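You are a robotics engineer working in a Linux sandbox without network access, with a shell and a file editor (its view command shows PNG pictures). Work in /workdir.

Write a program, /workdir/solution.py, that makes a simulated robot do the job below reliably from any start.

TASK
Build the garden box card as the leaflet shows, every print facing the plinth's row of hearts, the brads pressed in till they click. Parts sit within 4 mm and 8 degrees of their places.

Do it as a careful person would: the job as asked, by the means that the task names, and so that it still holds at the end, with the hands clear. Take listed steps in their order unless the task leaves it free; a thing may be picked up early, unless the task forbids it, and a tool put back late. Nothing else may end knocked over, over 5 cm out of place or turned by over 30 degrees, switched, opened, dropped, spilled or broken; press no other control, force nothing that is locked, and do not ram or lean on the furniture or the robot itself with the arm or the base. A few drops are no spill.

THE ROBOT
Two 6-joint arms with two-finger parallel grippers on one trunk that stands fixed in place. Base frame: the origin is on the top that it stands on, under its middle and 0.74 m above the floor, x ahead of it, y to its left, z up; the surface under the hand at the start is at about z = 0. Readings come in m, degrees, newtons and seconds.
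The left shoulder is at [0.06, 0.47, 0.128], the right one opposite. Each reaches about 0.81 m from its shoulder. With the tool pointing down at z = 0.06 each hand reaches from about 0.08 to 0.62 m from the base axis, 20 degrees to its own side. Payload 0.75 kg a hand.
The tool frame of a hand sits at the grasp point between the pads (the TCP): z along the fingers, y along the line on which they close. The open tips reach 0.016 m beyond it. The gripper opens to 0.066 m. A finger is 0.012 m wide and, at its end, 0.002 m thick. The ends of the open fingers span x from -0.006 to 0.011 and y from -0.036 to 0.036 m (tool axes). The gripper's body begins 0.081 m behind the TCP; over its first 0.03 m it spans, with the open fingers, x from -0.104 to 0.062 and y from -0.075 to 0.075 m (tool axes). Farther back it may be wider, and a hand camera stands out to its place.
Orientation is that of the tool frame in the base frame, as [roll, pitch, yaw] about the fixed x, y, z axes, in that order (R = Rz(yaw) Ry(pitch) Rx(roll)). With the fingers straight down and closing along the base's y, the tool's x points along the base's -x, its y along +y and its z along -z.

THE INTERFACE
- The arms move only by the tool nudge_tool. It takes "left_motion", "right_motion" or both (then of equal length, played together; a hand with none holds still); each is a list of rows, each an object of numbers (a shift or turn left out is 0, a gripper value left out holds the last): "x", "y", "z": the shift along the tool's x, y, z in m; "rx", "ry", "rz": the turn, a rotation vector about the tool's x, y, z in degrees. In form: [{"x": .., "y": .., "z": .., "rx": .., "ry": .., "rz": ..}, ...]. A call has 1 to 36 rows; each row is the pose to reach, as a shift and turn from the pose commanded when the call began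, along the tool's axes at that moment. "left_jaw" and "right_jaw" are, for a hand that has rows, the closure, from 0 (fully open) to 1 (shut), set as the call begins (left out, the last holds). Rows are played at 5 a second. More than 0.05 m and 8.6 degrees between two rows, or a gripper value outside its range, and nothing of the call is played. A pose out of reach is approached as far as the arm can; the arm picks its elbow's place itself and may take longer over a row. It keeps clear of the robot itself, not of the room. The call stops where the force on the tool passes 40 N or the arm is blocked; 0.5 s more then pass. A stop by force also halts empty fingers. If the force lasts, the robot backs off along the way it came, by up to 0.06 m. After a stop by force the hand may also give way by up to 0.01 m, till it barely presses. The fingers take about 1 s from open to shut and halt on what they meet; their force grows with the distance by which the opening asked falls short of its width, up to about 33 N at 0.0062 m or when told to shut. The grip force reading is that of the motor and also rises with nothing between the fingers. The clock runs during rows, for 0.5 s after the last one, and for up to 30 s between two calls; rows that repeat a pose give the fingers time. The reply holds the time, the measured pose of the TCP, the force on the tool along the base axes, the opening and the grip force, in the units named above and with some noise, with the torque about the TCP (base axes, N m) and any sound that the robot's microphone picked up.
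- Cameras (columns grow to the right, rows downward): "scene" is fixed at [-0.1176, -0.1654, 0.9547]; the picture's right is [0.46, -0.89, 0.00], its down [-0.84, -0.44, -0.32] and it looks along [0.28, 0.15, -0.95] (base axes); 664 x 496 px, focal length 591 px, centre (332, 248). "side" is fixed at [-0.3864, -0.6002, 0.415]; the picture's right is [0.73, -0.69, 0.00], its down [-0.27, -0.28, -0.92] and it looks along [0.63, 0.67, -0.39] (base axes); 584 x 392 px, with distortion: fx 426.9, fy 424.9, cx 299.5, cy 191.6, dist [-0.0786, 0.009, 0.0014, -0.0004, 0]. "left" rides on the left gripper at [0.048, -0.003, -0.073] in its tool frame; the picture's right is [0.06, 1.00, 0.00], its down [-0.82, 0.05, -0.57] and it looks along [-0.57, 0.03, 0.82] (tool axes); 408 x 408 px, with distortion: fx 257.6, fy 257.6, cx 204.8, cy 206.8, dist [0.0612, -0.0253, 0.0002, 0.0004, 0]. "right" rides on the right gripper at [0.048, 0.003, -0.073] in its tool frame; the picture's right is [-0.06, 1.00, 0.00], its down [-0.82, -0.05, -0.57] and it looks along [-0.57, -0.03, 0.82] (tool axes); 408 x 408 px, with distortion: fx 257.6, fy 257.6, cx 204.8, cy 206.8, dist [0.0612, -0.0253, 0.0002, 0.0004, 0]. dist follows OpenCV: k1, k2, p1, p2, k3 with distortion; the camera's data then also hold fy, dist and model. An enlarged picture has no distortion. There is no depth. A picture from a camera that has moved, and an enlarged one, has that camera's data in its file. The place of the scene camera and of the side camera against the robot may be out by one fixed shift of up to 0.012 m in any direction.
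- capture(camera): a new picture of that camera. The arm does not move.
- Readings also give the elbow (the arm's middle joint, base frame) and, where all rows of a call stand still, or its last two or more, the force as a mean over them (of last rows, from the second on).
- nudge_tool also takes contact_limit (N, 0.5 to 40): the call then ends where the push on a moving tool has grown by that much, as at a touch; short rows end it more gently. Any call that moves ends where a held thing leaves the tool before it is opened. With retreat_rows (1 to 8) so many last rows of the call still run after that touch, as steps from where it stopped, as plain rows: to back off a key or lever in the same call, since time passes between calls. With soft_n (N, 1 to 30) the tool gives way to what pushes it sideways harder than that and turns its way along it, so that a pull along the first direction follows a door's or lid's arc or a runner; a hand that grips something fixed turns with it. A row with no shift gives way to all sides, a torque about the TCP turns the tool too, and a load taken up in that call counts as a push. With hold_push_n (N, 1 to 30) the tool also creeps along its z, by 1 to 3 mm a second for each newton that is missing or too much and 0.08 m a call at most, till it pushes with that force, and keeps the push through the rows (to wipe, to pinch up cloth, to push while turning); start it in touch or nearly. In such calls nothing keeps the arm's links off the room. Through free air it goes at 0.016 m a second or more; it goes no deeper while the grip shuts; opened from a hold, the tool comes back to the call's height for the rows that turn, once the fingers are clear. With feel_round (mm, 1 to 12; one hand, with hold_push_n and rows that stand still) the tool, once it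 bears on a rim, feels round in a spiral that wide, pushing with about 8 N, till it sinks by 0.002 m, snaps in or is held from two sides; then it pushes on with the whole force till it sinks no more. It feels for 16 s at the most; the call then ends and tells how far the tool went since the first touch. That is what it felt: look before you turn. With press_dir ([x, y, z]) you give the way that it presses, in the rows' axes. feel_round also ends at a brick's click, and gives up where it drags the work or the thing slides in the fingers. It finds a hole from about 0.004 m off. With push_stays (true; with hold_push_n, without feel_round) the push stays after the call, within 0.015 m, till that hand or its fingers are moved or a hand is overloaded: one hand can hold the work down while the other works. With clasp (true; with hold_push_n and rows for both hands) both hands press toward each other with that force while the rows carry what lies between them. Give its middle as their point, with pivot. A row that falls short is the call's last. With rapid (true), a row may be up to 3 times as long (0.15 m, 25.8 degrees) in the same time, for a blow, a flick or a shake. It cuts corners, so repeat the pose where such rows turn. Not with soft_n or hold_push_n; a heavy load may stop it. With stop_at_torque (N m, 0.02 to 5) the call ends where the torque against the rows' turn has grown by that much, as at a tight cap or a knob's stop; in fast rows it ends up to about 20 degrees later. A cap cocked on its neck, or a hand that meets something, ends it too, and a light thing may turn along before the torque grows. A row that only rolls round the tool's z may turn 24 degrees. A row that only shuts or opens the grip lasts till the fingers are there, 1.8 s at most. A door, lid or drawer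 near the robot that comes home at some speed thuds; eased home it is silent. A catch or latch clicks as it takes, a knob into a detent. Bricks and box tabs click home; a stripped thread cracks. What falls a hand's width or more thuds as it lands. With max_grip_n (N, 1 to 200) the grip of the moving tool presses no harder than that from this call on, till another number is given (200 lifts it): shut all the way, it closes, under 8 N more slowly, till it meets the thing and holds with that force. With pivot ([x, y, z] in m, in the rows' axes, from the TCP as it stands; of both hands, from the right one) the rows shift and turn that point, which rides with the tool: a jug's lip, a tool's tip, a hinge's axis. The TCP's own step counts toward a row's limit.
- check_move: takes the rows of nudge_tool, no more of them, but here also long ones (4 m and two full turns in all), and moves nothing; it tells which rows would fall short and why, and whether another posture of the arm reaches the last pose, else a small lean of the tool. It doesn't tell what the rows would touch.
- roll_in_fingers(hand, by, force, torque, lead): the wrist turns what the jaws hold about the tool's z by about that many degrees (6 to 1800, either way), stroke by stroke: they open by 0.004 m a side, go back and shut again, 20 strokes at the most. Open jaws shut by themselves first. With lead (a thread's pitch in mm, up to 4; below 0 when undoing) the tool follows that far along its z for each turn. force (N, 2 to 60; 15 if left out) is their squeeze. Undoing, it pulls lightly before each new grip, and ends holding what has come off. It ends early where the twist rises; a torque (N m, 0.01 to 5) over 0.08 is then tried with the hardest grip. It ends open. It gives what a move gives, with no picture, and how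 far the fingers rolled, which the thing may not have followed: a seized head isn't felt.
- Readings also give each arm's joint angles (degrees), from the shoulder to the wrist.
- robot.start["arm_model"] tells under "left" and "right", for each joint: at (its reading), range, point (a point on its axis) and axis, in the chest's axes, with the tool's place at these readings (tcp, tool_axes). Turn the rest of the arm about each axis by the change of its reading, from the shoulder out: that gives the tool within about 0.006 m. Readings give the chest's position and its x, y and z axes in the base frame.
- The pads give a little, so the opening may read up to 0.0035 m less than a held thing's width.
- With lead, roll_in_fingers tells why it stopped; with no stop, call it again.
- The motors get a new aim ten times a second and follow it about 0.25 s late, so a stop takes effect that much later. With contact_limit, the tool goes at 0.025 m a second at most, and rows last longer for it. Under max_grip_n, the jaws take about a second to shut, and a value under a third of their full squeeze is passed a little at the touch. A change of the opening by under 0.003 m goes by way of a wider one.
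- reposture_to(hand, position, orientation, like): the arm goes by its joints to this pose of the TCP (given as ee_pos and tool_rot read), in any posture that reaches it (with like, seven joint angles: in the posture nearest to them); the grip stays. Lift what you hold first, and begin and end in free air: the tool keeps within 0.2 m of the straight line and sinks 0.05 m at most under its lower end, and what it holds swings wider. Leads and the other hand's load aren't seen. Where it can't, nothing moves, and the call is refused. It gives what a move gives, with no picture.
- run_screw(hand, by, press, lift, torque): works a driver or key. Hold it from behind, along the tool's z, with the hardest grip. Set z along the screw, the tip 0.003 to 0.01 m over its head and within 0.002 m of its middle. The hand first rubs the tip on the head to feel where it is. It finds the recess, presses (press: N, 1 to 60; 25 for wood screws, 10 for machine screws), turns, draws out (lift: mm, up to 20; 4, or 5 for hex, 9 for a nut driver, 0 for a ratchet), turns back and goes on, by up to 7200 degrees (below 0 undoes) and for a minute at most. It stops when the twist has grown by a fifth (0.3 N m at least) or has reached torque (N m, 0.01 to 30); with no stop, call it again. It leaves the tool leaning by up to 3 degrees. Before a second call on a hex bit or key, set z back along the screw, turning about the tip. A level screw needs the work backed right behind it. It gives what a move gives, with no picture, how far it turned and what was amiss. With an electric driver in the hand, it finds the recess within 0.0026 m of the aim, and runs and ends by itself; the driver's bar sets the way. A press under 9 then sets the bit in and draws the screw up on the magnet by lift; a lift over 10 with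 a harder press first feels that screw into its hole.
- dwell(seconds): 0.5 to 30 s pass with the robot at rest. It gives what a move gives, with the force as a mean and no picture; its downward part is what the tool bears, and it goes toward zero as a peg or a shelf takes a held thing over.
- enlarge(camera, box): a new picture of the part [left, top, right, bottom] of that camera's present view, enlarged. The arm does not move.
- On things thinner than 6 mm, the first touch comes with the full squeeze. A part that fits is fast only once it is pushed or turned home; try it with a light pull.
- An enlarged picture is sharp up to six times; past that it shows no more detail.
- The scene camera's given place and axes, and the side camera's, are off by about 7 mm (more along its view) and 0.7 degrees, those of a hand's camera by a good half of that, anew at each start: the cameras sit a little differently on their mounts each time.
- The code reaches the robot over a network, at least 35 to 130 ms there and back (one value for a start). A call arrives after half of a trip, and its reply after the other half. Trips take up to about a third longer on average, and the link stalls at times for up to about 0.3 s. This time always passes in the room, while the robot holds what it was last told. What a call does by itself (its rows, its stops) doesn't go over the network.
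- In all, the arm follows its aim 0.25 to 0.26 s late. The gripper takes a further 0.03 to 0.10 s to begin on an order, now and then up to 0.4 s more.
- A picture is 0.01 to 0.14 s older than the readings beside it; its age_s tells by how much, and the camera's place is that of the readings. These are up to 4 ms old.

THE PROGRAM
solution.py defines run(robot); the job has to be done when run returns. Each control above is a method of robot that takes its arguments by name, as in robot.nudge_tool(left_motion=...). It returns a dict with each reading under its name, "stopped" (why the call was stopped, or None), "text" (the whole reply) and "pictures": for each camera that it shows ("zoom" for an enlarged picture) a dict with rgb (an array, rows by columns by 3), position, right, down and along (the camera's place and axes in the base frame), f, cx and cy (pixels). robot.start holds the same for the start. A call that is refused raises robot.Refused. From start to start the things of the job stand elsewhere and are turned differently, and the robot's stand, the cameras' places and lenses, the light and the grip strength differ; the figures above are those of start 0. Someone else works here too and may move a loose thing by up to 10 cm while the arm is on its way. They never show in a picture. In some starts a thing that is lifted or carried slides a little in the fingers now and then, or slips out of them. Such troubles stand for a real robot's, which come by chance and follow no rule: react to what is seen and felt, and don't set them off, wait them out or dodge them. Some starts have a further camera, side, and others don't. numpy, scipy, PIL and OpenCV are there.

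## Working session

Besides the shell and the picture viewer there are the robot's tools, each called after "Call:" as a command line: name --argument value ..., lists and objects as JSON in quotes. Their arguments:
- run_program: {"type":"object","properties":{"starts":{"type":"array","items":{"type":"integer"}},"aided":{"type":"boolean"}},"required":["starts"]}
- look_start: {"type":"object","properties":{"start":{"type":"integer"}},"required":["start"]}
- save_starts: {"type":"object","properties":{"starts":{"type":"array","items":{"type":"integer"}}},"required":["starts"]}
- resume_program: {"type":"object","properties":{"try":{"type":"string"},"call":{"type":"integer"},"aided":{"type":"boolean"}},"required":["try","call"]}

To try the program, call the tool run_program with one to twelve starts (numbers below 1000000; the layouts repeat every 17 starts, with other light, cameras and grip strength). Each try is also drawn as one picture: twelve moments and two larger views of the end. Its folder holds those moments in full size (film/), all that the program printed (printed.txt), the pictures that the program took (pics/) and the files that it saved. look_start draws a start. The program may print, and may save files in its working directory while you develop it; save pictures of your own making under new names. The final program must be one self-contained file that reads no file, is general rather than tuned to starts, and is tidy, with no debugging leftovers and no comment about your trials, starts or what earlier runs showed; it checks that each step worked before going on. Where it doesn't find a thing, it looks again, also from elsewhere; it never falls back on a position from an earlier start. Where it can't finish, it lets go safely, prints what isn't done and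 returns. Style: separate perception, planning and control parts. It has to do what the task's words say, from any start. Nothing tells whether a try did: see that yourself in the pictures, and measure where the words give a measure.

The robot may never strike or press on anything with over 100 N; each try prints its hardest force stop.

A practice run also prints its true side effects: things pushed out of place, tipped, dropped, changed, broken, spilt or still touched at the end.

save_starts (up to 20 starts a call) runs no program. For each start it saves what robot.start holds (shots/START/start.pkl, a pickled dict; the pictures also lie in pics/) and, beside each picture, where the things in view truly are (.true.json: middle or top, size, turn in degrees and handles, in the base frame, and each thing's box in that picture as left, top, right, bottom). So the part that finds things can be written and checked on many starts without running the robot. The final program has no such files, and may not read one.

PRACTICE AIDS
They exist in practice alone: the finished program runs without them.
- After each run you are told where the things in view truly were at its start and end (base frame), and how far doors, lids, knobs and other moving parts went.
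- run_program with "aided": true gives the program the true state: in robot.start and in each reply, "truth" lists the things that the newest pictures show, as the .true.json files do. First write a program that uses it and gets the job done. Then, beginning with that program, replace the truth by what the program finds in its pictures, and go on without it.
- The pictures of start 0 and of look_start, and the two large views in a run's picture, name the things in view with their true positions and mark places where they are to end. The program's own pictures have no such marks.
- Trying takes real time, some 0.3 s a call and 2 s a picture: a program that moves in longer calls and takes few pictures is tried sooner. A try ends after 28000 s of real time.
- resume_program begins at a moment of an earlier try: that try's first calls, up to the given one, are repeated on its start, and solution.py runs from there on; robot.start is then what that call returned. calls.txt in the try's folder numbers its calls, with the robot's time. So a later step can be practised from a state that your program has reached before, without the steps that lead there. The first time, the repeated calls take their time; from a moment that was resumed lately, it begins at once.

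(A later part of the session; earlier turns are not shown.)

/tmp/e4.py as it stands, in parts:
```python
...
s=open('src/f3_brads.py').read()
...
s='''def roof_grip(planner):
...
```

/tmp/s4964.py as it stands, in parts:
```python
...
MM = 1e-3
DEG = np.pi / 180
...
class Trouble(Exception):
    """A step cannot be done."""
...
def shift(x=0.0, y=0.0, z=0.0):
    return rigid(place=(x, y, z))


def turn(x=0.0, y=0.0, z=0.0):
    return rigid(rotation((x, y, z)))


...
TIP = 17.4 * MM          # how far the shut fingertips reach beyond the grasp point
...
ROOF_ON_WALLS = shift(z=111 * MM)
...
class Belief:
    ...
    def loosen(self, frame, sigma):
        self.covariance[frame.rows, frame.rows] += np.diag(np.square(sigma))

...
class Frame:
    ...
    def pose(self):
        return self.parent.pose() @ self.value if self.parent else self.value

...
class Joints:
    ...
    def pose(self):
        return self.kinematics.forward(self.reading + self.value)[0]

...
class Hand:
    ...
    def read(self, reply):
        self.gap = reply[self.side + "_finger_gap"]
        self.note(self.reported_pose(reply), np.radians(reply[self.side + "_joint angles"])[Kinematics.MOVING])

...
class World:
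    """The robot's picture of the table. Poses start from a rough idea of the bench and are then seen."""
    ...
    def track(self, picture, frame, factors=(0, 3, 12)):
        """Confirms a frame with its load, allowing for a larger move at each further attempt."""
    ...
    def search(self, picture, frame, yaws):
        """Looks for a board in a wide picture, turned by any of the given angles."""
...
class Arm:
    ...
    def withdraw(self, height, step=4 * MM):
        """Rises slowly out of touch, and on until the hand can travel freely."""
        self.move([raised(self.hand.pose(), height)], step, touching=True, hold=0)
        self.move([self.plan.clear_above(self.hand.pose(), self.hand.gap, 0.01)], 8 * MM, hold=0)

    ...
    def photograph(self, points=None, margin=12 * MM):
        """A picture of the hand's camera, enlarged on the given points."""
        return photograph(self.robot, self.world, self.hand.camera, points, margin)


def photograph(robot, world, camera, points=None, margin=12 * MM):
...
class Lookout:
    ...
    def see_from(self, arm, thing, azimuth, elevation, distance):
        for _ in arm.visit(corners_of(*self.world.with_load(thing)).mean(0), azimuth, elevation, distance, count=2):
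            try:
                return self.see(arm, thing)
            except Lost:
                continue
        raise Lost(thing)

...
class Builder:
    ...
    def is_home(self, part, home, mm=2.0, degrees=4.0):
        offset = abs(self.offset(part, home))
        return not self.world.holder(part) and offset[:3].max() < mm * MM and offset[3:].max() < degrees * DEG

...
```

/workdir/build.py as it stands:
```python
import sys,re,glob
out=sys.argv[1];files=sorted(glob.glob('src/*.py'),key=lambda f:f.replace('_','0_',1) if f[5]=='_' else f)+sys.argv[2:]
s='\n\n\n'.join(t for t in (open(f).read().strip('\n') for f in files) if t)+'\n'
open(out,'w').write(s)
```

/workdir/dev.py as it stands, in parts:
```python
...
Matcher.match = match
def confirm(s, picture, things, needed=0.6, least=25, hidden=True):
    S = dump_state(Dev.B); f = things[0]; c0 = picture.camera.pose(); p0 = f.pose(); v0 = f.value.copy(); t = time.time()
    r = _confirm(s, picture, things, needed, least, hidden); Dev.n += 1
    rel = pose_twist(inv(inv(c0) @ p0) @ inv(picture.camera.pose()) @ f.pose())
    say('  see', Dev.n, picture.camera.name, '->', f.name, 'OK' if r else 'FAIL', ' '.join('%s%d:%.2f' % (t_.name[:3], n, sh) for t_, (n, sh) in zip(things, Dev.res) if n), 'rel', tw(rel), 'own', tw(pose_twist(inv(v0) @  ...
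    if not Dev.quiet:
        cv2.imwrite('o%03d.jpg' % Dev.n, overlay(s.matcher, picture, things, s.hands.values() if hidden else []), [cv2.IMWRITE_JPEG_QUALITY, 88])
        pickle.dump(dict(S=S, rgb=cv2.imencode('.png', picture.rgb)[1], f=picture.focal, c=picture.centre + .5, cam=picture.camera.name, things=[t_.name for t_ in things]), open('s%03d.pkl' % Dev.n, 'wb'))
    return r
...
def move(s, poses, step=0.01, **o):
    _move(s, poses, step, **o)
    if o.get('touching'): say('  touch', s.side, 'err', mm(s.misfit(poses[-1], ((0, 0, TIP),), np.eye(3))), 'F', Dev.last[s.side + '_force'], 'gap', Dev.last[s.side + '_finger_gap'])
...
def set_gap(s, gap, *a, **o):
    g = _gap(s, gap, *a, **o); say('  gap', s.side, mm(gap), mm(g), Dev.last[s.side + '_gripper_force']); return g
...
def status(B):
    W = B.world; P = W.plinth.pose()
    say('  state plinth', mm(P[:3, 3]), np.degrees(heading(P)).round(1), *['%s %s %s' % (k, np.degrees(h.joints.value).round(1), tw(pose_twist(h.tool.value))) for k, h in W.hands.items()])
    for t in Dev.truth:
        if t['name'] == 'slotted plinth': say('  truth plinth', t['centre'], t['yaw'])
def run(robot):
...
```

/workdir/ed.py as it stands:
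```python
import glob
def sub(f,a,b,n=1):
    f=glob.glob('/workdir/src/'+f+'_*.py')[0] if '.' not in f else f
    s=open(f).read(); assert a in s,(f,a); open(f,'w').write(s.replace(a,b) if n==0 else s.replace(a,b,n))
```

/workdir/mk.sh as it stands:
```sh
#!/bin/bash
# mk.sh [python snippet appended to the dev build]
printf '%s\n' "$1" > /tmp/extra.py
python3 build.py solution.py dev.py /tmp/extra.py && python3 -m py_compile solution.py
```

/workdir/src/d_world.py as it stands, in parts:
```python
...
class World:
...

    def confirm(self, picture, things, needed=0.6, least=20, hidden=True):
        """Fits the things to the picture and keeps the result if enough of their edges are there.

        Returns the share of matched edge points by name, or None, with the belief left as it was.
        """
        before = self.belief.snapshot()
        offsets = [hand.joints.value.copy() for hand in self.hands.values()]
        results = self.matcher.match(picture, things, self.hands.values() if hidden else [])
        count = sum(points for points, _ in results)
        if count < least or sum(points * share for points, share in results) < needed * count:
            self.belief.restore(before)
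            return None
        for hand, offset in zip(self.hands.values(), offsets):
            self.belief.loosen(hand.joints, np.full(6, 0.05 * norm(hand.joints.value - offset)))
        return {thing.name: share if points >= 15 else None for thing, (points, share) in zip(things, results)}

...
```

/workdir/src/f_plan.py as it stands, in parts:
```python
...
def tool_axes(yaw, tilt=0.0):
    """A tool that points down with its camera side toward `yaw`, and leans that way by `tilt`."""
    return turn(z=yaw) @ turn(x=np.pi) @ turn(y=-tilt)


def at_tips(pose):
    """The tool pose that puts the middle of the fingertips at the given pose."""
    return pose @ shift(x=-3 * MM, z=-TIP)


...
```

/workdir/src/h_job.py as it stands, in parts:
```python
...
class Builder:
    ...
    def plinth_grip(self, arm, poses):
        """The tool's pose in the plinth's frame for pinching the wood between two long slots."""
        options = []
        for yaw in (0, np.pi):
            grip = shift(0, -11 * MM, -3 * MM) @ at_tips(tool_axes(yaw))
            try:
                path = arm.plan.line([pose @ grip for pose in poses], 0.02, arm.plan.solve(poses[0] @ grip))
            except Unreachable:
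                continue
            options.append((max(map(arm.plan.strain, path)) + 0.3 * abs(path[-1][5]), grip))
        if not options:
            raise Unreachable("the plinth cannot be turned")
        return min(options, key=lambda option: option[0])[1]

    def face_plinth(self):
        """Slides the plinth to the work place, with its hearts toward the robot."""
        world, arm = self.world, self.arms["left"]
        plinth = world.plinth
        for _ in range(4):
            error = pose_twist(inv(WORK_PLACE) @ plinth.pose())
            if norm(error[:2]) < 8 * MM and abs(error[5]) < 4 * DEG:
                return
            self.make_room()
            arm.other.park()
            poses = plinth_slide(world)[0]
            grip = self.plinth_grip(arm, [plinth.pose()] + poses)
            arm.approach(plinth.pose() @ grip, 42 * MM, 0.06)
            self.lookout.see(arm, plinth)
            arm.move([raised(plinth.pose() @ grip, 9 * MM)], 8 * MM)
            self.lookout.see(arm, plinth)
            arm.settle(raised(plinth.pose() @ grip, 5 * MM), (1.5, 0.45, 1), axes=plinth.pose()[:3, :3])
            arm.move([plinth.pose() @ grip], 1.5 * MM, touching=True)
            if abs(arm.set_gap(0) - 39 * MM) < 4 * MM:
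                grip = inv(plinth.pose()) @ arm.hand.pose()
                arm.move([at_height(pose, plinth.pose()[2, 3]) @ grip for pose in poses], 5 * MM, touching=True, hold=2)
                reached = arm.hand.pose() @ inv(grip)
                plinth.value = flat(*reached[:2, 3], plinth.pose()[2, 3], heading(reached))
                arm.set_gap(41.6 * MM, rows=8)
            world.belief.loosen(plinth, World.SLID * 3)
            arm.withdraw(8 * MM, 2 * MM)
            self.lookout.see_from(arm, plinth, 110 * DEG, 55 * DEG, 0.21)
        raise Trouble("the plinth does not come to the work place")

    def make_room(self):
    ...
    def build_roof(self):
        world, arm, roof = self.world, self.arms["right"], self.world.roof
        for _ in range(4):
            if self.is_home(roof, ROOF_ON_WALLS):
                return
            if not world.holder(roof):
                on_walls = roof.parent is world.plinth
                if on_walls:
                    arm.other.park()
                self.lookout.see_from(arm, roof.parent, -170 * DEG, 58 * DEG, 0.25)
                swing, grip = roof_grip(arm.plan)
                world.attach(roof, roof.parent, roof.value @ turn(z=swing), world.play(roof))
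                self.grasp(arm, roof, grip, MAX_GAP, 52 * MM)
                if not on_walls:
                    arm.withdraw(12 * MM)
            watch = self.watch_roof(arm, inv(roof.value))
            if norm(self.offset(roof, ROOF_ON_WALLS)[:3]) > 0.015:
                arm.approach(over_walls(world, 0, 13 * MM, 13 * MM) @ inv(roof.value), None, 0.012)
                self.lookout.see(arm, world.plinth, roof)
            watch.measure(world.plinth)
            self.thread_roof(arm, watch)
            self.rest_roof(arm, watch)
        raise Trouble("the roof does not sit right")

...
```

View /workdir/runs/017_start3/o020.jpg

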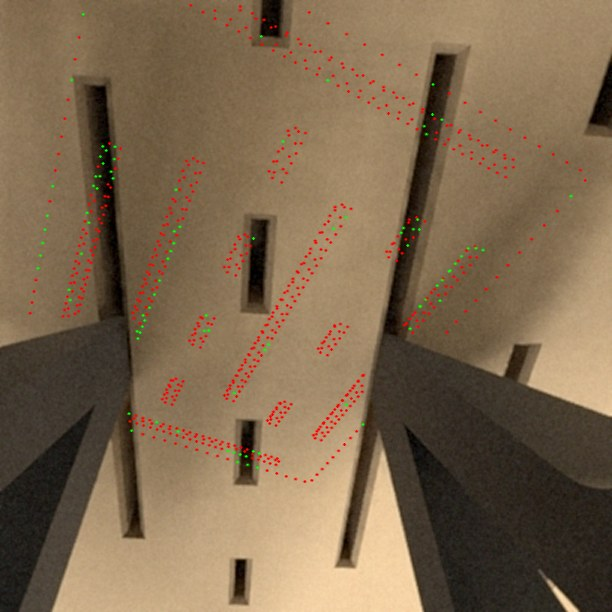

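```bash
cd /workdir && cat > an.py <<'E'
import sys,re,glob
for d in sys.argv[1:]:
  for f in sorted(glob.glob('runs/%s*/log.txt'%d)):
    L=open(f).read().split('\n'); print('#####',f); cur=None; out=[]
    steps=[(i,l) for i,l in enumerate(L) if ' == ' in l]+[(len(L),None)]
    for (i,l),(j,_) in zip(steps,steps[1:]):
        S=L[i:j]; name=re.search('== (.*) sim',l).group(1); c0=int(l.split()[0]); c1=max([int(x.split()[0]) for x in S if x[:4].strip().isdigit()])
        fails=sum(' FAIL ' in x for x in S); ev=[x.strip()[:90] for x in S if re.search('LOST|STOPPED|Error|Trouble:|Unreachable:|Lost:',x) or ('SOUND' in x and 'snap' not in x)]
        offs=[x for x in S if 'offset' in x]; last=re.search(r'\[.*\]',offs[-1]).group(0) if offs else ''
        grips=[re.search(r'\] \[(.*?)\]',x).group(1) for x in S if re.search(r'gap \w+ \[0.0\]',x)]
        extra=''
        if name=='roof': extra='tries %d'%(sum('   roof [' in x for x in S)-1)
        elif name.startswith('brad'): extra='sights %d snaps %d '%(sum('sight' in x for x in S),sum('snap' in x for x in S))+'; '.join(x.split('bradplan ')[1][:85] for x in S if 'bradplan' in x)
        elif offs: extra='tries %d'%(sum('settle' in x for x in S)-2*len(grips))
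        normal=fails==0 and not ev and len(grips)<=1 and extra in('tries 1','')
        if normal: out.append('%s:%d'%(name[:5],c1-c0))
        else: print('  ',c0,name,c1-c0,'calls, fails',fails,'grips',*grips,extra,last,*ev[:6])
    print('   ok',*out)
E
python3 an.py 017_start0 017_start4 017_start10
```

```text
##### runs/017_start0/log.txt
   31 turning the plinth 42 calls, fails 0 grips 16.3 40.6  
   103 tree 55 calls, fails 0 grips 1.2 tries 3 [0.2 -0.4 0.0 0.6 0.0 -0.2]
   256 pink flower 43 calls, fails 0 grips 1.5 tries 2 [0.1 -0.2 0.1 0.5 -0.1 0.8]
   335 butterfly 37 calls, fails 1 grips 1.9 tries 1 [-0.3 -0.4 -0.1 0.1 -0.0 0.2]
   372 red flower 31 calls, fails 1 grips 1.2 tries 1 [0.4 -0.1 0.2 -2.2 0.0 -0.8]
   403 meadow 31 calls, fails 1 grips 1.0 tries 1 [0.3 -0.5 -0.1 -0.4 -0.1 0.3]
   495 right wall 31 calls, fails 2 grips 1.5 tries 1 [0.1 -0.5 -0.0 -0.0 0.1 -0.2]
   526 roof 53 calls, fails 3 grips 50.8 tries 4 [-0.2 0.1 -0.1 0.3 0.1 0.1]
   579 brad 1 44 calls, fails 9 grips 16.3 sights 2 snaps 1 right angle 0 at [97.7 -89.6 7.8] axis [0.01 0.   1.  ] hole 45 spin 80 0.5s [-0.9 -0.8 -0.1 -0.0 -0.0 -0.2]
   623 brad 2 32 calls, fails 3 grips 16.0 sights 2 snaps 1 left angle 0 at [47.7 121.3 7.5] axis [-0.01  0.    1.  ] hole -45 spin 59 0.1s [-0.4 -0.7 -0.4 0.1 -0.1 -0.3]
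   655 brad 3 35 calls, fails 0 grips 16.2 sights 2 snaps 1 right angle -20 at [-42.8 -300.6 7.2] axis [0.01 0.   1.  ] hole 0 spin 119 1.0s [-0.7 -0.9 -0.4 0.1 -0.1 0.1]
   ok findi:9 calib:11 calib:11 sky:30 cloud:34 sun:30 hill:34 orang:36 banne:30 left :31 clear:2
##### runs/017_start4/log.txt
   226 orange flower 29 calls, fails 1 grips 1.4 tries 1 [0.1 -0.4 0.1 0.7 -0.1 0.5]
   255 butterfly 43 calls, fails 0 grips 1.9 tries 2 [-0.0 -0.2 -0.0 0.4 -0.0 0.5]
   329 meadow 29 calls, fails 1 grips 1.6 tries 1 [0.1 -0.6 -0.0 -0.3 -0.0 -0.1]
   390 left wall 29 calls, fails 1 grips 1.6 tries 1 [-0.1 -1.3 0.0 0.2 0.1 0.2]
   419 right wall 30 calls, fails 1 grips 1.6 tries 1 [-0.0 -0.5 0.0 -0.1 0.1 -0.1]
   449 roof 42 calls, fails 2 grips 51.0 tries 3 [-0.0 0.7 -0.1 0.5 0.0 0.1]
   491 brad 1 41 calls, fails 0 grips 16.5 sights 2 snaps 1 right angle 0 at [284.3 -115.6 8.3] axis [0.01 0.   1.  ] hole 45 spin 59 0.2s [0.5 1.5 -0.6 0.4 -0.1 0.2]
   532 brad 2 32 calls, fails 4 grips 16.2 sights 2 snaps 1 right angle 10 at [350.9 -251.9 7.5] axis [ 0.01 -0.01  1.  ] hole 0 spin -19 1.1s [0.0 1.8 -0.6 0.4 -0.1 0.0]
   564 brad 3 34 calls, fails 3 grips 16.2 sights 2 snaps 1 left angle 0 at [2.4 135.3 7.7] axis [-0.01  0.    1.  ] hole -45 spin 59 0.1s [-0.1 1.7 -0.5 0.4 -0.1 0.1]
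   ok findi:9 calib:11 calib:11 turni:17 sky:30 tree:29 cloud:28 sun:28 hill:35 pink :28 red f:31 banne:32 clear:2
##### runs/017_start10/log.txt
   31 turning the plinth 40 calls, fails 0 grips 16.3 41.1  
   71 sky 29 calls, fails 1 grips 1.5 tries 1 [0.2 -1.1 -0.0 -0.3 0.1 0.1]
   200 hill 30 calls, fails 1 grips 1.5 tries 1 [-0.2 -0.6 0.1 0.1 -0.1 0.5]
   230 pink flower 44 calls, fails 1 grips 1.5 tries 2 [0.0 -0.2 0.1 0.1 -0.1 0.1]
   341 red flower 31 calls, fails 1 grips 1.5 tries 1 [0.4 -0.1 0.1 -1.4 0.0 -0.1]
   462 right wall 28 calls, fails 1 grips 1.9 tries 1 [-0.3 -0.2 -0.0 0.2 -0.0 0.1]
   490 roof 49 calls, fails 2 grips 51.1 tries 4 [0.2 0.7 0.1 0.3 0.1 0.0]
   539 brad 1 33 calls, fails 3 grips 16.3 sights 2 snaps 1 right angle 0 at [49.1 -86.2 8.0] axis [ 0.01 -0.01  1.  ] hole 45 spin 0 0.9s [0.3 0.7 0.2 0.4 0.0 0.0]
   572 brad 2 40 calls, fails 0 grips 16.3 sights 2 snaps 1 right angle -20 at [89.9 -50.2 8.1] axis [ 0.   -0.01  1.  ] hole 0 spin 119 2.6s [0.5 0.4 0.1 0.5 -0.0 -0.1]
   612 brad 3 62 calls, fails 0 grips 16.6 16.6 sights 4 snaps 1 right angle -135 at [122.4 -108.8 9.9] axis [-0.  0. -1.] REST [145.5 -180.0 27.5][1.; right angle 45 at [145.4 -179.5 27.5] axis [ 1.    0.   -0.04] hole -45 spin 0 0.2s [-0.5 0.1 0.1 0.4 -0.0 0.4]
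   ok findi:9 calib:11 calib:11 tree:37 cloud:32 sun:31 orang:37 butte:30 meado:31 banne:28 left :31 clear:2
```

```bash
cd /workdir && cat > lg.sh <<'E'
#!/bin/bash
# lg.sh run from to
awk -v a=$2 -v b=$3 '($1+0>=a && $1+0<=b) || !/^ *[0-9]/' runs/$1/log.txt | python3 -c "
import sys,re
for l in sys.stdin:
    l=l.rstrip()
    if ' see ' in l:
        sh=re.findall(r'(\w{3})(\d+):(\d\.\d\d)',l)
        if len(sh)>3:
            keep=[s for k,s in enumerate(sh) if k==0 or float(s[2])<.6 and int(s[1])>20]
            l=re.sub(r'(\w{3}\d+:\d\.\d\d )+',' '.join('%s%s:%s'%s for s in keep)+' (%d) '%len(sh),l,1)
        l=re.sub(r' \d+\.\ds$','',l).replace('-0.0','0').replace('0.0 ','0 ').replace(' 0.0]',' 0]')
        if 'FAIL' in l: l=l.split(' rel')[0]
    if 'state plinth' in l or 'truth plinth' in l: continue
    print(re.sub(' +',' ',l)[:170])
"
E
chmod +x lg.sh; grep -h FAIL runs/017_start{0,4,10}/log.txt | sed 's/ rel.*//' | awk '{$3="";print}' | cut -c1-80 | tr '\n' ';'; echo; ./lg.sh 017_start0 112 158 | grep -v "\-> plinth"; ./lg.sh 017_start0 540 579 | grep -E "roof \[|settle|touch"
```

```text
357 see  right -> butterfly FAIL but72:0.57;391 see  right -> red flower FAIL red58:0.53;423 see  left -> meadow FAIL mea22:0.50;514 see  left -> right wall FAIL rig44:0.59;514 see  left -> left wall FAIL;546 see  right -> left wall FAIL;546 see  right -> right wall FAIL;547 see  left -> roof FAIL roo103:0.57;597 see  left -> left wall FAIL lef24:0.58;611 see  left -> brad 1 FAIL bra20:1.00;611 see  left -> brad 1 FAIL bra22:0.95;611 see  left -> brad 1 FAIL bra23:0.91;613 see  left -> brad 1 FAIL bra24:0.92;613 see  left -> brad 1 FAIL bra20:1.00;613 see  left -> brad 1 FAIL bra20:1.00;618 see  left -> left wall FAIL;623 see  left -> left wall FAIL;641 see  right -> right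 wall FAIL rig16:0.44;651 see  right -> right wall FAIL rig18:0.50;655 see  right -> right wall FAIL rig18:0.56;246 see  right -> orange flower FAIL ora105:0.59;348 see  left -> meadow FAIL mea53:0.51;410 see  left -> left wall FAIL lef51:0.55;438 see  left -> left wall FAIL lef21:0.86;467 see  right -> left wall FAIL;467 see  right -> right wall FAIL;550 see  left -> left wall FAIL lef32:0.47;555 see  left -> roof FAIL roo63:0.67 bra72:0.53;559 see  left -> left wall FAIL lef38:0.58;564 see  left -> left wall FAIL lef37:0.54;583 see  right -> right wall FAIL rig24:0.50;593 see  right -> right wall FAIL rig23:0.52;598 see  right -> right wall FAIL rig26:0.54;89 see  left -> sky FAIL sky49:0.55;219 see  left -> hill FAIL hil36:0.58;250 see  right -> pink flower FAIL pin52:0.58;361 see  right -> red flower FAIL red82:0.56;481 see  left -> left wall FAIL;509 see  right -> left wall FAIL;509 see  right -> right wall FAIL;558 see  left -> left wall FAIL lef22:0.50;568 see  left -> left wall FAIL lef27:0.48;572 see  left -> left wall FAIL lef27:0.44;
 113 gap right [0.0] [1.2] 33.4
 114 touch right err [-1.0 -1.6 -1.9] F [0.7, 0.1, -2.7] gap 0.0012
 121 see 35 left -> tree OK tre172:0.98 rel [0.4 0 0.4 -0.4 0.2 -0.4] own [0.4 0 0 -0.4 0.1 -0.4]
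 122 see 37 right -> tree OK tre90:0.94 rel [-0.3 0.5 0.4 0.3 0 0.2] own [-0.3 0.5 0.2 0.3 0 0.2]
 129 settle right 6 [0.8 1.0 -1.6 0.8 1.0 -1.6] -> [0.4 -1.4 -0.5 0.4 -1.4 -0.5]
 130 touch right err [0.5 0.7 3.9] F [1.3, 1.0, 6.6] gap 0.0012
 130 offset tree [-1.3 9.8 -0.6 0.1 -0.1 -0.4]
 131 touch right err [0.5 1.3 4.5] F [-0.7, 0.5, 1.3] gap 0.0012
 132 see 39 left -> tree OK tre153:0.99 rel [1.6 0.1 0.1 -0.1 0 1.1] own [1.7 0.1 0 -0.1 0 1.1]
 132 offset tree [-0.1 3.6 -0.5 0.1 0.2 0.6]
 133 touch right err [-0.6 1.1 0.8] F [0.2, 0.3, -2.0] gap 0.0012
 135 see 41 left -> tree OK tre175:0.98 rel [-0.2 0.2 0 0 0.1 -0.1] own [-0.1 0.2 0 0 0.1 -0.1]
 136 see 43 right -> tree OK tre90:0.89 rel [0 0.1 0 0 0 0] own [0 0.1 0 0 0 0]
 139 settle right 2 [0.2 0.8 0.5 0.2 0.8 0.5] -> [0.0 -0.2 0.5 0.0 -0.2 0.5]
 140 touch right err [0.7 0.8 4.5] F [1.6, 0.6, 5.8] gap 0.0012
 140 offset tree [-1.5 10.5 -1.0 0.2 -0.2 -0.4]
 141 see 45 left -> tree OK tre164:0.99 rel [0.7 -0.4 0.1 -0.1 0 0.4] own [0.8 -0.3 0 0 0 0.4]
 141 offset tree [-0.7 10.2 -1.0 0.2 -0.1 -0.1]
 142 touch right err [0.2 1.4 4.2] F [-0.6, -1.4, -1.3] gap 0.0012
 144 see 47 left -> tree OK tre171:0.99 rel [0.2 0.1 0.2 0 0 0] own [0.1 0 0 0 0 0]
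 145 see 49 right -> tree OK tre90:0.93 rel [0 0 0 0 0 0] own [0 0 0 0 0 0]
 151 settle right 5 [-0.2 1.4 -1.0 -0.2 1.4 -1.0] -> [0.2 -0.6 0.6 0.2 -0.6 0.6]
 152 touch right err [0.7 -0.3 -0.7] F [1.5, 2.2, 1.0] gap 0.0012
 152 offset tree [0.2 5.3 0.0 0.0 -0.0 -0.1]
 153 touch right err [0.1 -0.9 1.9] F [-0.1, 0.8, 1.2] gap 0.0012
 154 see 51 left -> tree OK tre148:0.99 rel [0.1 -0.3 0.1 0 0 -0.3] own [0.1 -0.3 0 0 0 -0.3]
 154 offset tree [0.8 0.6 -0.3 0.0 -0.0 -0.3]
 155 gap right [6.0] [6.5] 0.1
 156 touch right err [-0.4 0.1 -1.2] F [0.9, 0.9, -1.8] gap 0.0065
 158 offset tree [0.2 -0.4 0.0 0.6 0.0 -0.2]
 158 == cloud sim 296 real 488
 542 offset roof [322.4 -84.4 -76.3 -1.0 1.0 -177.5]
 547 roof [-2.5 0.2 22.9 -2.5 0.2 23.2] tabs [-0.1 0.0 -0.3 0.3]
 548 touch right err [1.0 -0.4 -2.9] F [1.3, 6.7, 0.7] gap 0.0508
 552 settle right 3 [-0.4 0.9 -1.7] -> [0.4 -0.8 -0.9]
 553 touch right err [-0.5 0.4 1.4] F [0.1, -0.2, 1.4] gap 0.0508
 554 roof [-0.1 -0.7 14.6 -0.4 0.1 4.4] tabs [-0.0 0.0 0.0 0.2]
 555 touch right err [0.1 0.4 -0.1] F [-1.6, -3.6, -0.1] gap 0.0508
 558 settle right 2 [-0.4 0.3 1.0] -> [-0.1 -0.5 -0.0]
 559 touch right err [-1.4 1.6 6.1] F [-1.9, -4.9, 0.4] gap 0.0508
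 560 roof [-1.8 -1.0 8.6 -1.8 -1.5 6.3] tabs [-0.6 0.0 -1.1 0.2]
 561 touch right err [-1.2 0.7 -0.4] F [1.8, 7.0, 0.3] gap 0.0508
 563 settle right 1 [-1.1 -0.8 0.5] -> [-0.2 -0.7 0.0]
 564 touch right err [0.3 -1.2 -0.7] F [-0.7, -1.6, 0.4] gap 0.0508
 565 roof [0.7 0.4 12.0 0.4 0.6 2.3] tabs [-0.2 0.0 -0.7 0.2]
 566 touch right err [0.1 -1.0 -1.6] F [0.4, -3.2, -1.0] gap 0.0508
 570 settle right 3 [1.0 0.2 -0.7] -> [0.2 0.7 -0.9]
 571 touch right err [-0.8 0.7 1.8] F [-1.7, -5.4, -1.9] gap 0.0508
 572 roof [-1.0 -0.4 3.5 -1.0 -0.8 3.0] tabs [-0.3 0.0 -0.7 0.2]
 574 settle right 2 [-1.0 -0.4 2.0 -1.0 -0.8 1.5] -> [-0.1 -0.6 -1.2 -0.1 -0.1 -1.3]
 575 touch right err [-0.2 0.5 0.4] F [0.8, 4.2, 3.0] gap 0.0508
 577 touch right err [0.8 0.7 2.4] F [-0.5, 0.8, -1.7] gap 0.0619
 579 offset roof [-0.2 0.1 -0.1 0.3 0.1 0.1]<string>:9: DeprecationWarning: 'count' is passed as positional argument
```

```bash
cd /workdir && cat > /tmp/e5.py <<'E'
from ed import sub
sub('dev.py','least=25','least=20')
sub('lg.sh',",l,1)",",l,count=1)")
sub('h','grip = shift(0, -11 * MM, -3 * MM) @ at_tips(tool_axes(yaw))','grip = shift(0, -11 * MM, -2.6 * MM) @ at_tips(tool_axes(yaw))')
sub('h','''                arm.set_gap(41.6 * MM, rows=8)
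            world.belief.loosen(plinth, World.SLID * 3)
            arm.withdraw(8 * MM, 2 * MM)
            self.lookout.see_from(arm, plinth, 110 * DEG, 55 * DEG, 0.21)
        raise Trouble("the plinth does not come to the work place")
''','''            self.lever_out(arm)
            self.lookout.see_from(arm, plinth, 110 * DEG, 55 * DEG, 0.21)
        raise Trouble("the plinth does not come to the work place")

    def lever_out(self, arm):
        """Frees the fingertips, which wedge in the slots: each comes out while the other holds the plinth down."""
        world, start, gap = self.world, arm.hand.pose(), arm.hand.gap
        for sign in (1, -1, 1):
            def rocked(first, second, opening):
                return start @ shift(0, sign * gap / 2, TIP - first * MM) @ turn(x=sign * (second - first) * MM / opening) \\
                    @ shift(0, -sign * opening / 2, -TIP)

            wide = gap + 12 * MM
            arm.move([rocked(0, 0, gap)], 3 * MM, gap=gap + 3.5 * MM, touching=True, hold=3)
            arm.move([rocked(0, 6, gap)], 2 * MM, touching=True)
            arm.move([rocked(0, 6, wide)], 2 * MM, gap=wide, touching=True, hold=2)
            arm.move([rocked(0, 1, wide), rocked(9, 1, wide), rocked(14, 14, wide)], 2 * MM, touching=True)
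            world.belief.loosen(world.plinth, World.SLID * 4)
            if world.track(arm.photograph(), world.plinth):
                return arm.withdraw(5 * MM)
        raise Trouble("the plinth does not come off the fingers")
''')
sub('h','''            if self.is_home(roof, ROOF_ON_WALLS):''','''            if self.is_home(roof, ROOF_ON_WALLS, 2.5):''')
E
PYTHONPATH=. python3 /tmp/e5.py; ./mk.sh "
def STEPS(B):
    return list(B.steps())[:4]
"
```

```text
(no output)
```

Call:
run_program --starts '[3,20,1,2,5,7]' --aided true

```text
start 3: the program ran to its end; ended at 102 s after 50 calls; force stops 0; side effects: none; picture: runs/018_start3/film.png
truly, at the start (base frame, m): slotted plinth middle [0.173, 0.005, 0.009], turned -13.0 degrees; sky panel middle [0.17, 0.265, 0.065], turned -90.0 degrees; tree cut-out middle [0.25, -0.266, 0.057], turned -88.0 degrees; cloud cut-out middle [0.252, -0.335, 0.058], turned -88.0 degrees; sun cut-out middle [0.247, -0.196, 0.062], turned -88.0 degrees; hill strip middle [0.129, 0.265, 0.038], turned -90.0 degrees; pink flower cut-out middle [0.197, -0.294, 0.041], turned -88.0 degrees; orange flower cut-out middle [0.199, -0.346, 0.044], turned -88.0 degrees; butterfly cut-out middle [0.195, -0.242, 0.047], turned -88.0 degrees; red flower cut-out middle [0.193, -0.19, 0.039], turned -88.0 degrees; meadow strip middle [0.087, 0.265, 0.028], turned -90.0 degrees; hello banner middle [0.045, 0.265, 0.022], turned -90.0 degrees; dotted side wall middle [0.213, 0.265, 0.071], turned -90.0 degrees; dotted side wall middle [0.255, 0.265, 0.071], turned -90.0 degrees; roof strip middle [0.11, -0.271, 0.03], turned -88.0 degrees; pink brad middle [0.09, -0.119, 0.009], turned 135.0 degrees
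truly, at the end (base frame, m): slotted plinth middle [0.188, 0.056, 0.009], turned -91.0 degrees; sky panel middle [0.17, 0.265, 0.065], turned -90.0 degrees; tree cut-out middle [0.25, -0.266, 0.057], turned -88.0 degrees; cloud cut-out middle [0.252, -0.335, 0.058], turned -88.0 degrees; sun cut-out middle [0.247, -0.196, 0.062], turned -88.0 degrees; hill strip middle [0.129, 0.265, 0.038], turned -90.0 degrees; pink flower cut-out middle [0.197, -0.294, 0.041], turned -88.0 degrees; orange flower cut-out middle [0.199, -0.346, 0.044], turned -88.0 degrees; butterfly cut-out middle [0.195, -0.242, 0.047], turned -88.0 degrees; red flower cut-out middle [0.193, -0.19, 0.039], turned -88.0 degrees; meadow strip middle [0.087, 0.265, 0.028], turned -90.0 degrees; hello banner middle [0.045, 0.265, 0.022], turned -90.0 degrees; dotted side wall middle [0.213, 0.265, 0.071], turned -90.0 degrees; dotted side wall middle [0.255, 0.265, 0.071], turned -90.0 degrees; roof strip middle [0.11, -0.271, 0.03], turned -88.0 degrees; pink brad middle [0.09, -0.119, 0.009], turned 135.0 degrees
end 50 102 137

start 20: the program ran to its end; ended at 103 s after 54 calls; force stops 0; side effects: none; picture: runs/018_start20/film.png
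truly, at the start (base frame, m): slotted plinth middle [0.173, 0.005, 0.009], turned -13.0 degrees; sky panel middle [0.17, 0.265, 0.065], turned -90.0 degrees; tree cut-out middle [0.25, -0.266, 0.057], turned -88.0 degrees; cloud cut-out middle [0.252, -0.335, 0.058], turned -88.0 degrees; sun cut-out middle [0.247, -0.196, 0.062], turned -88.0 degrees; hill strip middle [0.129, 0.265, 0.038], turned -90.0 degrees; pink flower cut-out middle [0.197, -0.294, 0.041], turned -88.0 degrees; orange flower cut-out middle [0.199, -0.346, 0.044], turned -88.0 degrees; butterfly cut-out middle [0.195, -0.242, 0.047], turned -88.0 degrees; red flower cut-out middle [0.193, -0.19, 0.039], turned -88.0 degrees; meadow strip middle [0.087, 0.265, 0.028], turned -90.0 degrees; hello banner middle [0.045, 0.265, 0.022], turned -90.0 degrees; dotted side wall middle [0.213, 0.265, 0.071], turned -90.0 degrees; dotted side wall middle [0.255, 0.265, 0.071], turned -90.0 degrees; roof strip middle [0.11, -0.271, 0.03], turned -88.0 degrees; pink brad middle [0.09, -0.119, 0.009], turned 135.0 degrees
truly, at the end (base frame, m): slotted plinth middle [0.188, 0.059, 0.009], turned -91.0 degrees; sky panel middle [0.17, 0.265, 0.065], turned -90.0 degrees; tree cut-out middle [0.25, -0.266, 0.057], turned -88.0 degrees; cloud cut-out middle [0.252, -0.335, 0.058], turned -88.0 degrees; sun cut-out middle [0.247, -0.196, 0.062], turned -88.0 degrees; hill strip middle [0.129, 0.265, 0.038], turned -90.0 degrees; pink flower cut-out middle [0.197, -0.294, 0.041], turned -88.0 degrees; orange flower cut-out middle [0.199, -0.346, 0.044], turned -88.0 degrees; butterfly cut-out middle [0.195, -0.242, 0.047], turned -88.0 degrees; red flower cut-out middle [0.193, -0.19, 0.039], turned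 -88.0 degrees; meadow strip middle [0.087, 0.265, 0.028], turned -90.0 degrees; hello banner middle [0.045, 0.265, 0.022], turned -90.0 degrees; dotted side wall middle [0.213, 0.265, 0.071], turned -90.0 degrees; dotted side wall middle [0.255, 0.265, 0.071], turned -90.0 degrees; roof strip middle [0.11, -0.271, 0.03], turned -88.0 degrees; pink brad middle [0.09, -0.119, 0.009], turned 135.0 degrees
end 54 103 134

start 1: the program ran to its end; ended at 105 s after 51 calls; force stops 0; side effects: none; picture: runs/018_start1/film.png
truly, at the start (base frame, m): slotted plinth middle [0.2, 0.042, 0.009], turned 38.0 degrees; sky panel middle [0.159, 0.256, 0.065], turned -86.0 degrees; tree cut-out middle [0.248, -0.257, 0.057], turned -87.0 degrees; cloud cut-out middle [0.251, -0.326, 0.058], turned -87.0 degrees; sun cut-out middle [0.245, -0.187, 0.062], turned -87.0 degrees; hill strip middle [0.118, 0.253, 0.038], turned -86.0 degrees; pink flower cut-out middle [0.195, -0.285, 0.041], turned -87.0 degrees; orange flower cut-out middle [0.198, -0.337, 0.044], turned -87.0 degrees; butterfly cut-out middle [0.193, -0.233, 0.047], turned -87.0 degrees; red flower cut-out middle [0.19, -0.181, 0.039], turned -87.0 degrees; meadow strip middle [0.076, 0.25, 0.028], turned -86.0 degrees; hello banner middle [0.034, 0.247, 0.022], turned -86.0 degrees; dotted side wall middle [0.202, 0.259, 0.071], turned -86.0 degrees; dotted side wall middle [0.244, 0.262, 0.071], turned -86.0 degrees; roof strip middle [0.108, -0.263, 0.03], turned -87.0 degrees; pink brad middle [0.25, -0.413, 0.009], turned -30.0 degrees
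truly, at the end (base frame, m): slotted plinth middle [0.192, 0.057, 0.009], turned -90.0 degrees; sky panel middle [0.159, 0.256, 0.065], turned -86.0 degrees; tree cut-out middle [0.248, -0.257, 0.057], turned -87.0 degrees; cloud cut-out middle [0.251, -0.326, 0.058], turned -87.0 degrees; sun cut-out middle [0.245, -0.187, 0.062], turned -87.0 degrees; hill strip middle [0.118, 0.253, 0.038], turned -86.0 degrees; pink flower cut-out middle [0.195, -0.285, 0.041], turned -87.0 degrees; orange flower cut-out middle [0.198, -0.337, 0.044], turned -87.0 degrees; butterfly cut-out middle [0.193, -0.233, 0.047], turned -87.0 degrees; red flower cut-out middle [0.19, -0.181, 0.039], turned -87.0 degrees; meadow strip middle [0.076, 0.25, 0.028], turned -86.0 degrees; hello banner middle [0.034, 0.247, 0.022], turned -86.0 degrees; dotted side wall middle [0.202, 0.259, 0.071], turned -86.0 degrees; dotted side wall middle [0.244, 0.262, 0.071], turned -86.0 degrees; roof strip middle [0.108, -0.263, 0.03], turned -87.0 degrees; pink brad middle [0.25, -0.413, 0.009], turned -30.0 degrees
end 51 105 149

start 2: the program ran to its end; ended at 111 s after 52 calls; force stops 0; side effects: none; picture: runs/018_start2/film.png
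truly, at the start (base frame, m): slotted plinth middle [0.202, 0.071, 0.009], turned -27.0 degrees; sky panel middle [0.169, 0.311, 0.065], turned -86.0 degrees; tree cut-out middle [0.254, -0.205, 0.057], turned -90.0 degrees; cloud cut-out middle [0.254, -0.275, 0.058], turned -90.0 degrees; sun cut-out middle [0.254, -0.135, 0.062], turned -90.0 degrees; hill strip middle [0.129, 0.308, 0.038], turned -86.0 degrees; pink flower cut-out middle [0.2, -0.231, 0.041], turned -90.0 degrees; orange flower cut-out middle [0.2, -0.283, 0.044], turned -90.0 degrees; butterfly cut-out middle [0.2, -0.179, 0.047], turned -90.0 degrees; red flower cut-out middle [0.2, -0.127, 0.039], turned -90.0 degrees; meadow strip middle [0.087, 0.305, 0.028], turned -86.0 degrees; hello banner middle [0.045, 0.302, 0.022], turned -86.0 degrees; dotted side wall middle [0.212, 0.314, 0.071], turned -86.0 degrees; dotted side wall middle [0.254, 0.317, 0.071], turned -86.0 degrees; roof strip middle [0.114, -0.205, 0.03], turned -90.0 degrees; pink brad middle [0.082, -0.068, 0.009], turned 167.0 degrees
truly, at the end (base frame, m): slotted plinth middle [0.19, 0.063, 0.009], turned -89.0 degrees; sky panel middle [0.169, 0.311, 0.065], turned -86.0 degrees; tree cut-out middle [0.254, -0.205, 0.057], turned -90.0 degrees; cloud cut-out middle [0.254, -0.275, 0.058], turned -90.0 degrees; sun cut-out middle [0.254, -0.135, 0.062], turned -90.0 degrees; hill strip middle [0.129, 0.308, 0.038], turned -86.0 degrees; pink flower cut-out middle [0.2, -0.231, 0.041], turned -90.0 degrees; orange flower cut-out middle [0.2, -0.283, 0.044], turned -90.0 degrees; butterfly cut-out middle [0.2, -0.179, 0.047], turned -90.0 degrees; red flower cut-out middle [0.2, -0.127, 0.039], turned -90.0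 degrees; meadow strip middle [0.087, 0.305, 0.028], turned -86.0 degrees; hello banner middle [0.045, 0.302, 0.022], turned -86.0 degrees; dotted side wall middle [0.212, 0.314, 0.071], turned -86.0 degrees; dotted side wall middle [0.254, 0.317, 0.071], turned -86.0 degrees; roof strip middle [0.114, -0.205, 0.03], turned -90.0 degrees; pink brad middle [0.082, -0.068, 0.009], turned 167.0 degrees
end 52 111 149

start 5: the program ran to its end; ended at 81 s after 45 calls; force stops 0; side effects: none; picture: runs/018_start5/film.png
truly, at the start (base frame, m): slotted plinth middle [0.149, 0.048, 0.009], turned -74.0 degrees; sky panel middle [0.17, 0.265, 0.065], turned -90.0 degrees; tree cut-out middle [0.244, -0.263, 0.057], turned -89.0 degrees; cloud cut-out middle [0.245, -0.333, 0.058], turned -89.0 degrees; sun cut-out middle [0.243, -0.193, 0.062], turned -89.0 degrees; hill strip middle [0.129, 0.265, 0.038], turned -90.0 degrees; pink flower cut-out middle [0.191, -0.29, 0.041], turned -89.0 degrees; orange flower cut-out middle [0.191, -0.342, 0.044], turned -89.0 degrees; butterfly cut-out middle [0.19, -0.238, 0.047], turned -89.0 degrees; red flower cut-out middle [0.189, -0.186, 0.039], turned -89.0 degrees; meadow strip middle [0.087, 0.265, 0.028], turned -90.0 degrees; hello banner middle [0.045, 0.265, 0.022], turned -90.0 degrees; dotted side wall middle [0.213, 0.265, 0.071], turned -90.0 degrees; dotted side wall middle [0.255, 0.265, 0.071], turned -90.0 degrees; roof strip middle [0.104, -0.265, 0.03], turned -89.0 degrees; pink brad middle [0.298, -0.195, 0.009], turned -168.0 degrees
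truly, at the end (base frame, m): slotted plinth middle [0.149, 0.048, 0.009], turned -74.0 degrees; sky panel middle [0.17, 0.265, 0.065], turned -90.0 degrees; tree cut-out middle [0.244, -0.263, 0.057], turned -89.0 degrees; cloud cut-out middle [0.245, -0.333, 0.058], turned -89.0 degrees; sun cut-out middle [0.243, -0.193, 0.062], turned -89.0 degrees; hill strip middle [0.129, 0.265, 0.038], turned -90.0 degrees; pink flower cut-out middle [0.191, -0.29, 0.041], turned -89.0 degrees; orange flower cut-out middle [0.191, -0.342, 0.044], turned -89.0 degrees; butterfly cut-out middle [0.19, -0.238, 0.047], turned -89.0 degrees; red flower cut-out middle [0.189, -0.186, 0.039], turned -89.0 degrees; meadow strip middle [0.087, 0.265, 0.028], turned -90.0 degrees; hello banner middle [0.045, 0.265, 0.022], turned -90.0 degrees; dotted side wall middle [0.213, 0.265, 0.071], turned -90.0 degrees; dotted side wall middle [0.255, 0.265, 0.071], turned -90.0 degrees; roof strip middle [0.104, -0.265, 0.03], turned -89.0 degrees; pink brad middle [0.298, -0.195, 0.009], turned -168.0 degrees
FAILED turning the plinth ZeroDivisionError('float division by zero')
end 45 81 115

start 7: the program ran to its end; ended at 127 s after 64 calls; force stops 0; side effects: none; picture: runs/018_start7/film.png
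truly, at the start (base frame, m): slotted plinth middle [0.201, 0.049, 0.009], turned 141.0 degrees; sky panel middle [0.162, 0.258, 0.065], turned -93.0 degrees; tree cut-out middle [0.249, -0.268, 0.057], turned -88.0 degrees; cloud cut-out middle [0.251, -0.338, 0.058], turned -88.0 degrees; sun cut-out middle [0.246, -0.198, 0.062], turned -88.0 degrees; hill strip middle [0.122, 0.26, 0.038], turned -93.0 degrees; pink flower cut-out middle [0.196, -0.296, 0.041], turned -88.0 degrees; orange flower cut-out middle [0.198, -0.348, 0.044], turned -88.0 degrees; butterfly cut-out middle [0.194, -0.244, 0.047], turned -88.0 degrees; red flower cut-out middle [0.192, -0.192, 0.039], turned -88.0 degrees; meadow strip middle [0.08, 0.262, 0.028], turned -93.0 degrees; hello banner middle [0.038, 0.265, 0.022], turned -93.0 degrees; dotted side wall middle [0.206, 0.256, 0.071], turned -93.0 degrees; dotted side wall middle [0.248, 0.253, 0.071], turned -93.0 degrees; roof strip middle [0.109, -0.273, 0.03], turned -88.0 degrees; pink brad middle [0.222, -0.112, 0.009], turned -76.0 degrees
truly, at the end (base frame, m): slotted plinth middle [0.191, 0.06, 0.009], turned -90.0 degrees; sky panel middle [0.162, 0.258, 0.065], turned -93.0 degrees; tree cut-out middle [0.249, -0.268, 0.057], turned -88.0 degrees; cloud cut-out middle [0.251, -0.338, 0.058], turned -88.0 degrees; sun cut-out middle [0.246, -0.198, 0.062], turned -88.0 degrees; hill strip middle [0.122, 0.26, 0.038], turned -93.0 degrees; pink flower cut-out middle [0.196, -0.296, 0.041], turned -88.0 degrees; orange flower cut-out middle [0.198, -0.348, 0.044], turned -88.0 degrees; butterfly cut-out middle [0.194, -0.244, 0.047], turned -88.0 degrees; red flower cut-out middle [0.192, -0.192, 0.039],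 turned -88.0 degrees; meadow strip middle [0.08, 0.262, 0.028], turned -93.0 degrees; hello banner middle [0.038, 0.265, 0.022], turned -93.0 degrees; dotted side wall middle [0.206, 0.256, 0.071], turned -93.0 degrees; dotted side wall middle [0.248, 0.253, 0.071], turned -93.0 degrees; roof strip middle [0.109, -0.273, 0.03], turned -88.0 degrees; pink brad middle [0.222, -0.112, 0.009], turned -76.0 degrees
end 64 127 165
```

```bash
cd /workdir; ./lg.sh 018_start5 25 60 | tail -40; ./lg.sh 018_start20 38 60; grep -c "" runs/018_start20/log.txt
```

```text
 25 see 15 right -> right fingertips OK rig74:1.00 rel [0 0 0 0 0 0] own [0 0 0 0 0 0]
 26 see 16 right -> plinth OK pli871:0.96 rel [0.2 1.7 1.2 0.6 -0.3 -0.4] own [-0.8 3.4 0 0 0 0.4]
 28 see 17 right -> plinth OK pli808:0.88 rel [0.6 -1.0 -0.4 -0.1 -0.3 0] own [-0.8 0.2 0 0 0 0]
 30 spots [197.1 -116.1 11.0] all 3
 31 == turning the plinth sim 65 real 95
 34 see 18 left -> plinth OK pli629:0.83 rel [0.3 -0.3 0.3 0 0 -0.1] own [0.2 0 0 0 0 0]
 36 see 19 left -> plinth OK pli486:0.87 rel [-0.1 -1.2 0 0 0 -0.1] own [-0.1 -0.4 0 -0.1 0 0]
 43 settle left 7 [-0.5 0.2 3.7] -> [-0.2 0.3 -1.3]
 44 touch left err [-0.3 -0.5 1.7] F [0.0, -0.7, 1.6] gap 0.0422
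 45 gap left [0.0] [0.0] 21.5
 45 Traceback (most recent call last):
 File "solution.py", line 2381, in run
 try: step(); status(B)
 ~~~~^^
 File "solution.py", line 2235, in <lambda>
 yield "turning the plinth", lambda: self.insist(self.face_plinth)
 ~~~~~~~~~~~^^^^^^^^^^^^^^^^^^
 File "solution.py", line 1905, in insist
 return step(*arguments)
 File "solution.py", line 2000, in face_plinth
 self.lever_out(arm)
 ~~~~~~~~~~~~~~^^^^^
 File "solution.py", line 2013, in lever_out
 arm.move([rocked(0, 0, gap)], 3 * MM, gap=gap + 3.5 * MM, touching=True, hold=3)
 ~~~~~~^^^^^^^^^^^
 File "solution.py", line 2009, in rocked
 return start @ shift(0, sign * gap / 2, TIP - first * MM) @ turn(x=sign * (second - first) * MM / opening) \
 ~~~~~~~~~~~~~~~~~~~~~~~~~~~~~^~~~~~~~~
ZeroDivisionError: float division by zero

 41 settle left 5 [-1.1 2.9 0.7] -> [1.0 0.4 -0.9]
 42 touch left err [-0.4 0.0 0.1] F [0.9, -1.3, 2.6] gap 0.0419
 44 gap left [0.0] [40.6] 31.6
 45 touch left err [-1.8 -0.3 -0.9] F [0.9, -4.8, -3.6] gap 0.0406
 46 touch left err [0.2 0.1 0.1] F [0.0, -0.6, -3.2] gap 0.0419
 47 touch left err [-1.4 -1.5 -0.0] F [-1.9, 4.0, 1.2] gap 0.0437
 48 touch left err [0.3 -0.5 1.5] F [1.7, -4.6, -0.8] gap 0.0526
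 49 touch left err [0.4 -1.5 -0.3] F [-0.1, 2.7, -0.3] gap 0.0526
 50 see 17 left -> plinth OK pli492:0.73 rel [0.5 0.8 -0.7 -0.1 0 0] own [1.1 1.1 -0.1 0 0 0]
 51 touch left err [0.5 -1.6 0.8] F [0.0, -0.3, -2.5] gap 0.0526
 54 see 18 left -> plinth OK pli811:0.69 rel [-0.7 0.3 -1.3 0.1 0.2 0] own [2.2 0.9 -0.1 0 0 0.1]
43
```

```bash
cd /workdir && for s in 3 1 2 7; do echo "## $s"; awk '/== turning/,0' runs/018_start$s/log.txt | grep -E "touch|gap|LOST|STOP|FAIL" | sed 's/ touch left err//' | cut -c1-70 | tr -s ' ' | tr '\n' '|'; echo; done
```

```text
## 3
 38 [-1.1 0.2 0.4] F [0.2, 0.9, 2.1] gap 0.0418| 40 gap left [0.0] [40.7] 32.6| 41 [-3.9 -2.6 -0.4] F [0.5, -7.4, 1.0] gap 0.0407| 42 [0.2 0.3 -0.0] F [0.2, 0.8, -0.4] gap 0.0422| 43 [-1.5 -2.5 2.2] F [-1.4, 3.9, 0.5] gap 0.0437| 44 [2.2 -0.4 -1.1] F [2.3, -5.3, -0.1] gap 0.0529| 45 [0.1 -1.9 1.4] F [-0.4, 3.6, 0.1] gap 0.0525| 47 [0.2 -1.2 -0.7] F [0.7, -2.1, -1.5] gap 0.0525|
## 1
 38 [0.7 0.2 0.7] F [0.4, -1.0, 1.1] gap 0.042| 40 gap left [0.0] [40.7] 32.1| 42 [2.2 -1.7 -0.4] F [2.6, -7.2, -0.5] gap 0.0407| 43 [0.1 0.5 -0.2] F [-0.7, 1.6, -1.5] gap 0.0421| 44 [-1.3 -1.0 -0.3] F [-2.3, 3.9, 0.9] gap 0.0435| 45 [2.7 -1.2 -1.1] F [2.2, -6.6, -0.1] gap 0.0526| 46 [1.1 -0.3 -1.9] F [-1.5, 4.4, 0.2] gap 0.0526| 48 [0.9 -0.5 -2.3] F [-1.0, -0.4, -2.5] gap 0.0526|
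## 2
 40 [0.2 0.2 -1.0] F [0.5, -0.3, 2.2] gap 0.0419| 42 gap left [0.0] [40.8] 30.8| 43 [4.3 3.4 0.0] F [0.1, 5.8, 1.1] gap 0.0408| 44 [-0.3 -0.5 0.0] F [0.5, -2.8, -0.6] gap 0.0421| 45 [-1.5 -0.1 -0.3] F [-1.6, 1.5, -0.3] gap 0.0447| 46 [0.6 -0.2 -0.7] F [2.6, -5.6, 0.2] gap 0.0527| 47 [0.8 1.9 -0.8] F [-1.3, 4.1, 0.3] gap 0.0527| 49 [0.2 2.7 -3.4] F [0.8, -0.8, -2.2] gap 0.0527|
## 7
 40 [0.8 -0.0 0.7] F [0.1, 1.3, 2.1] gap 0.042| 41 STOPPED stopped in row 4 (left hand): the held thing left the too| 43 [-1.0 3.0 -2.4] F [-0.3, 0.1, -3.5] gap 0.0| 51 [0.6 0.2 -0.2] F [-0.3, 1.8, 0.1] gap 0.042| 53 gap left [0.0] [40.8] 21.0| 55 [1.4 -0.2 0.0] F [0.9, -5.6, -2.1] gap 0.0408| 56 [-0.1 0.1 0.1] F [-0.3, -2.2, 0.4] gap 0.042| 57 [-1.5 1.6 -0.2] F [-1.9, 3.6, 0.6] gap 0.0438| 58 [2.7 1.5 -0.8] F [1.8, -4.2, -1.2] gap 0.0528| 59 [2.0 2.0 -0.5] F [-0.7, 2.8, -0.3] gap 0.0528| 61 [-0.2 2.0 -1.4] F [0.7, -1.0, -2.2] gap 0.0528|
```

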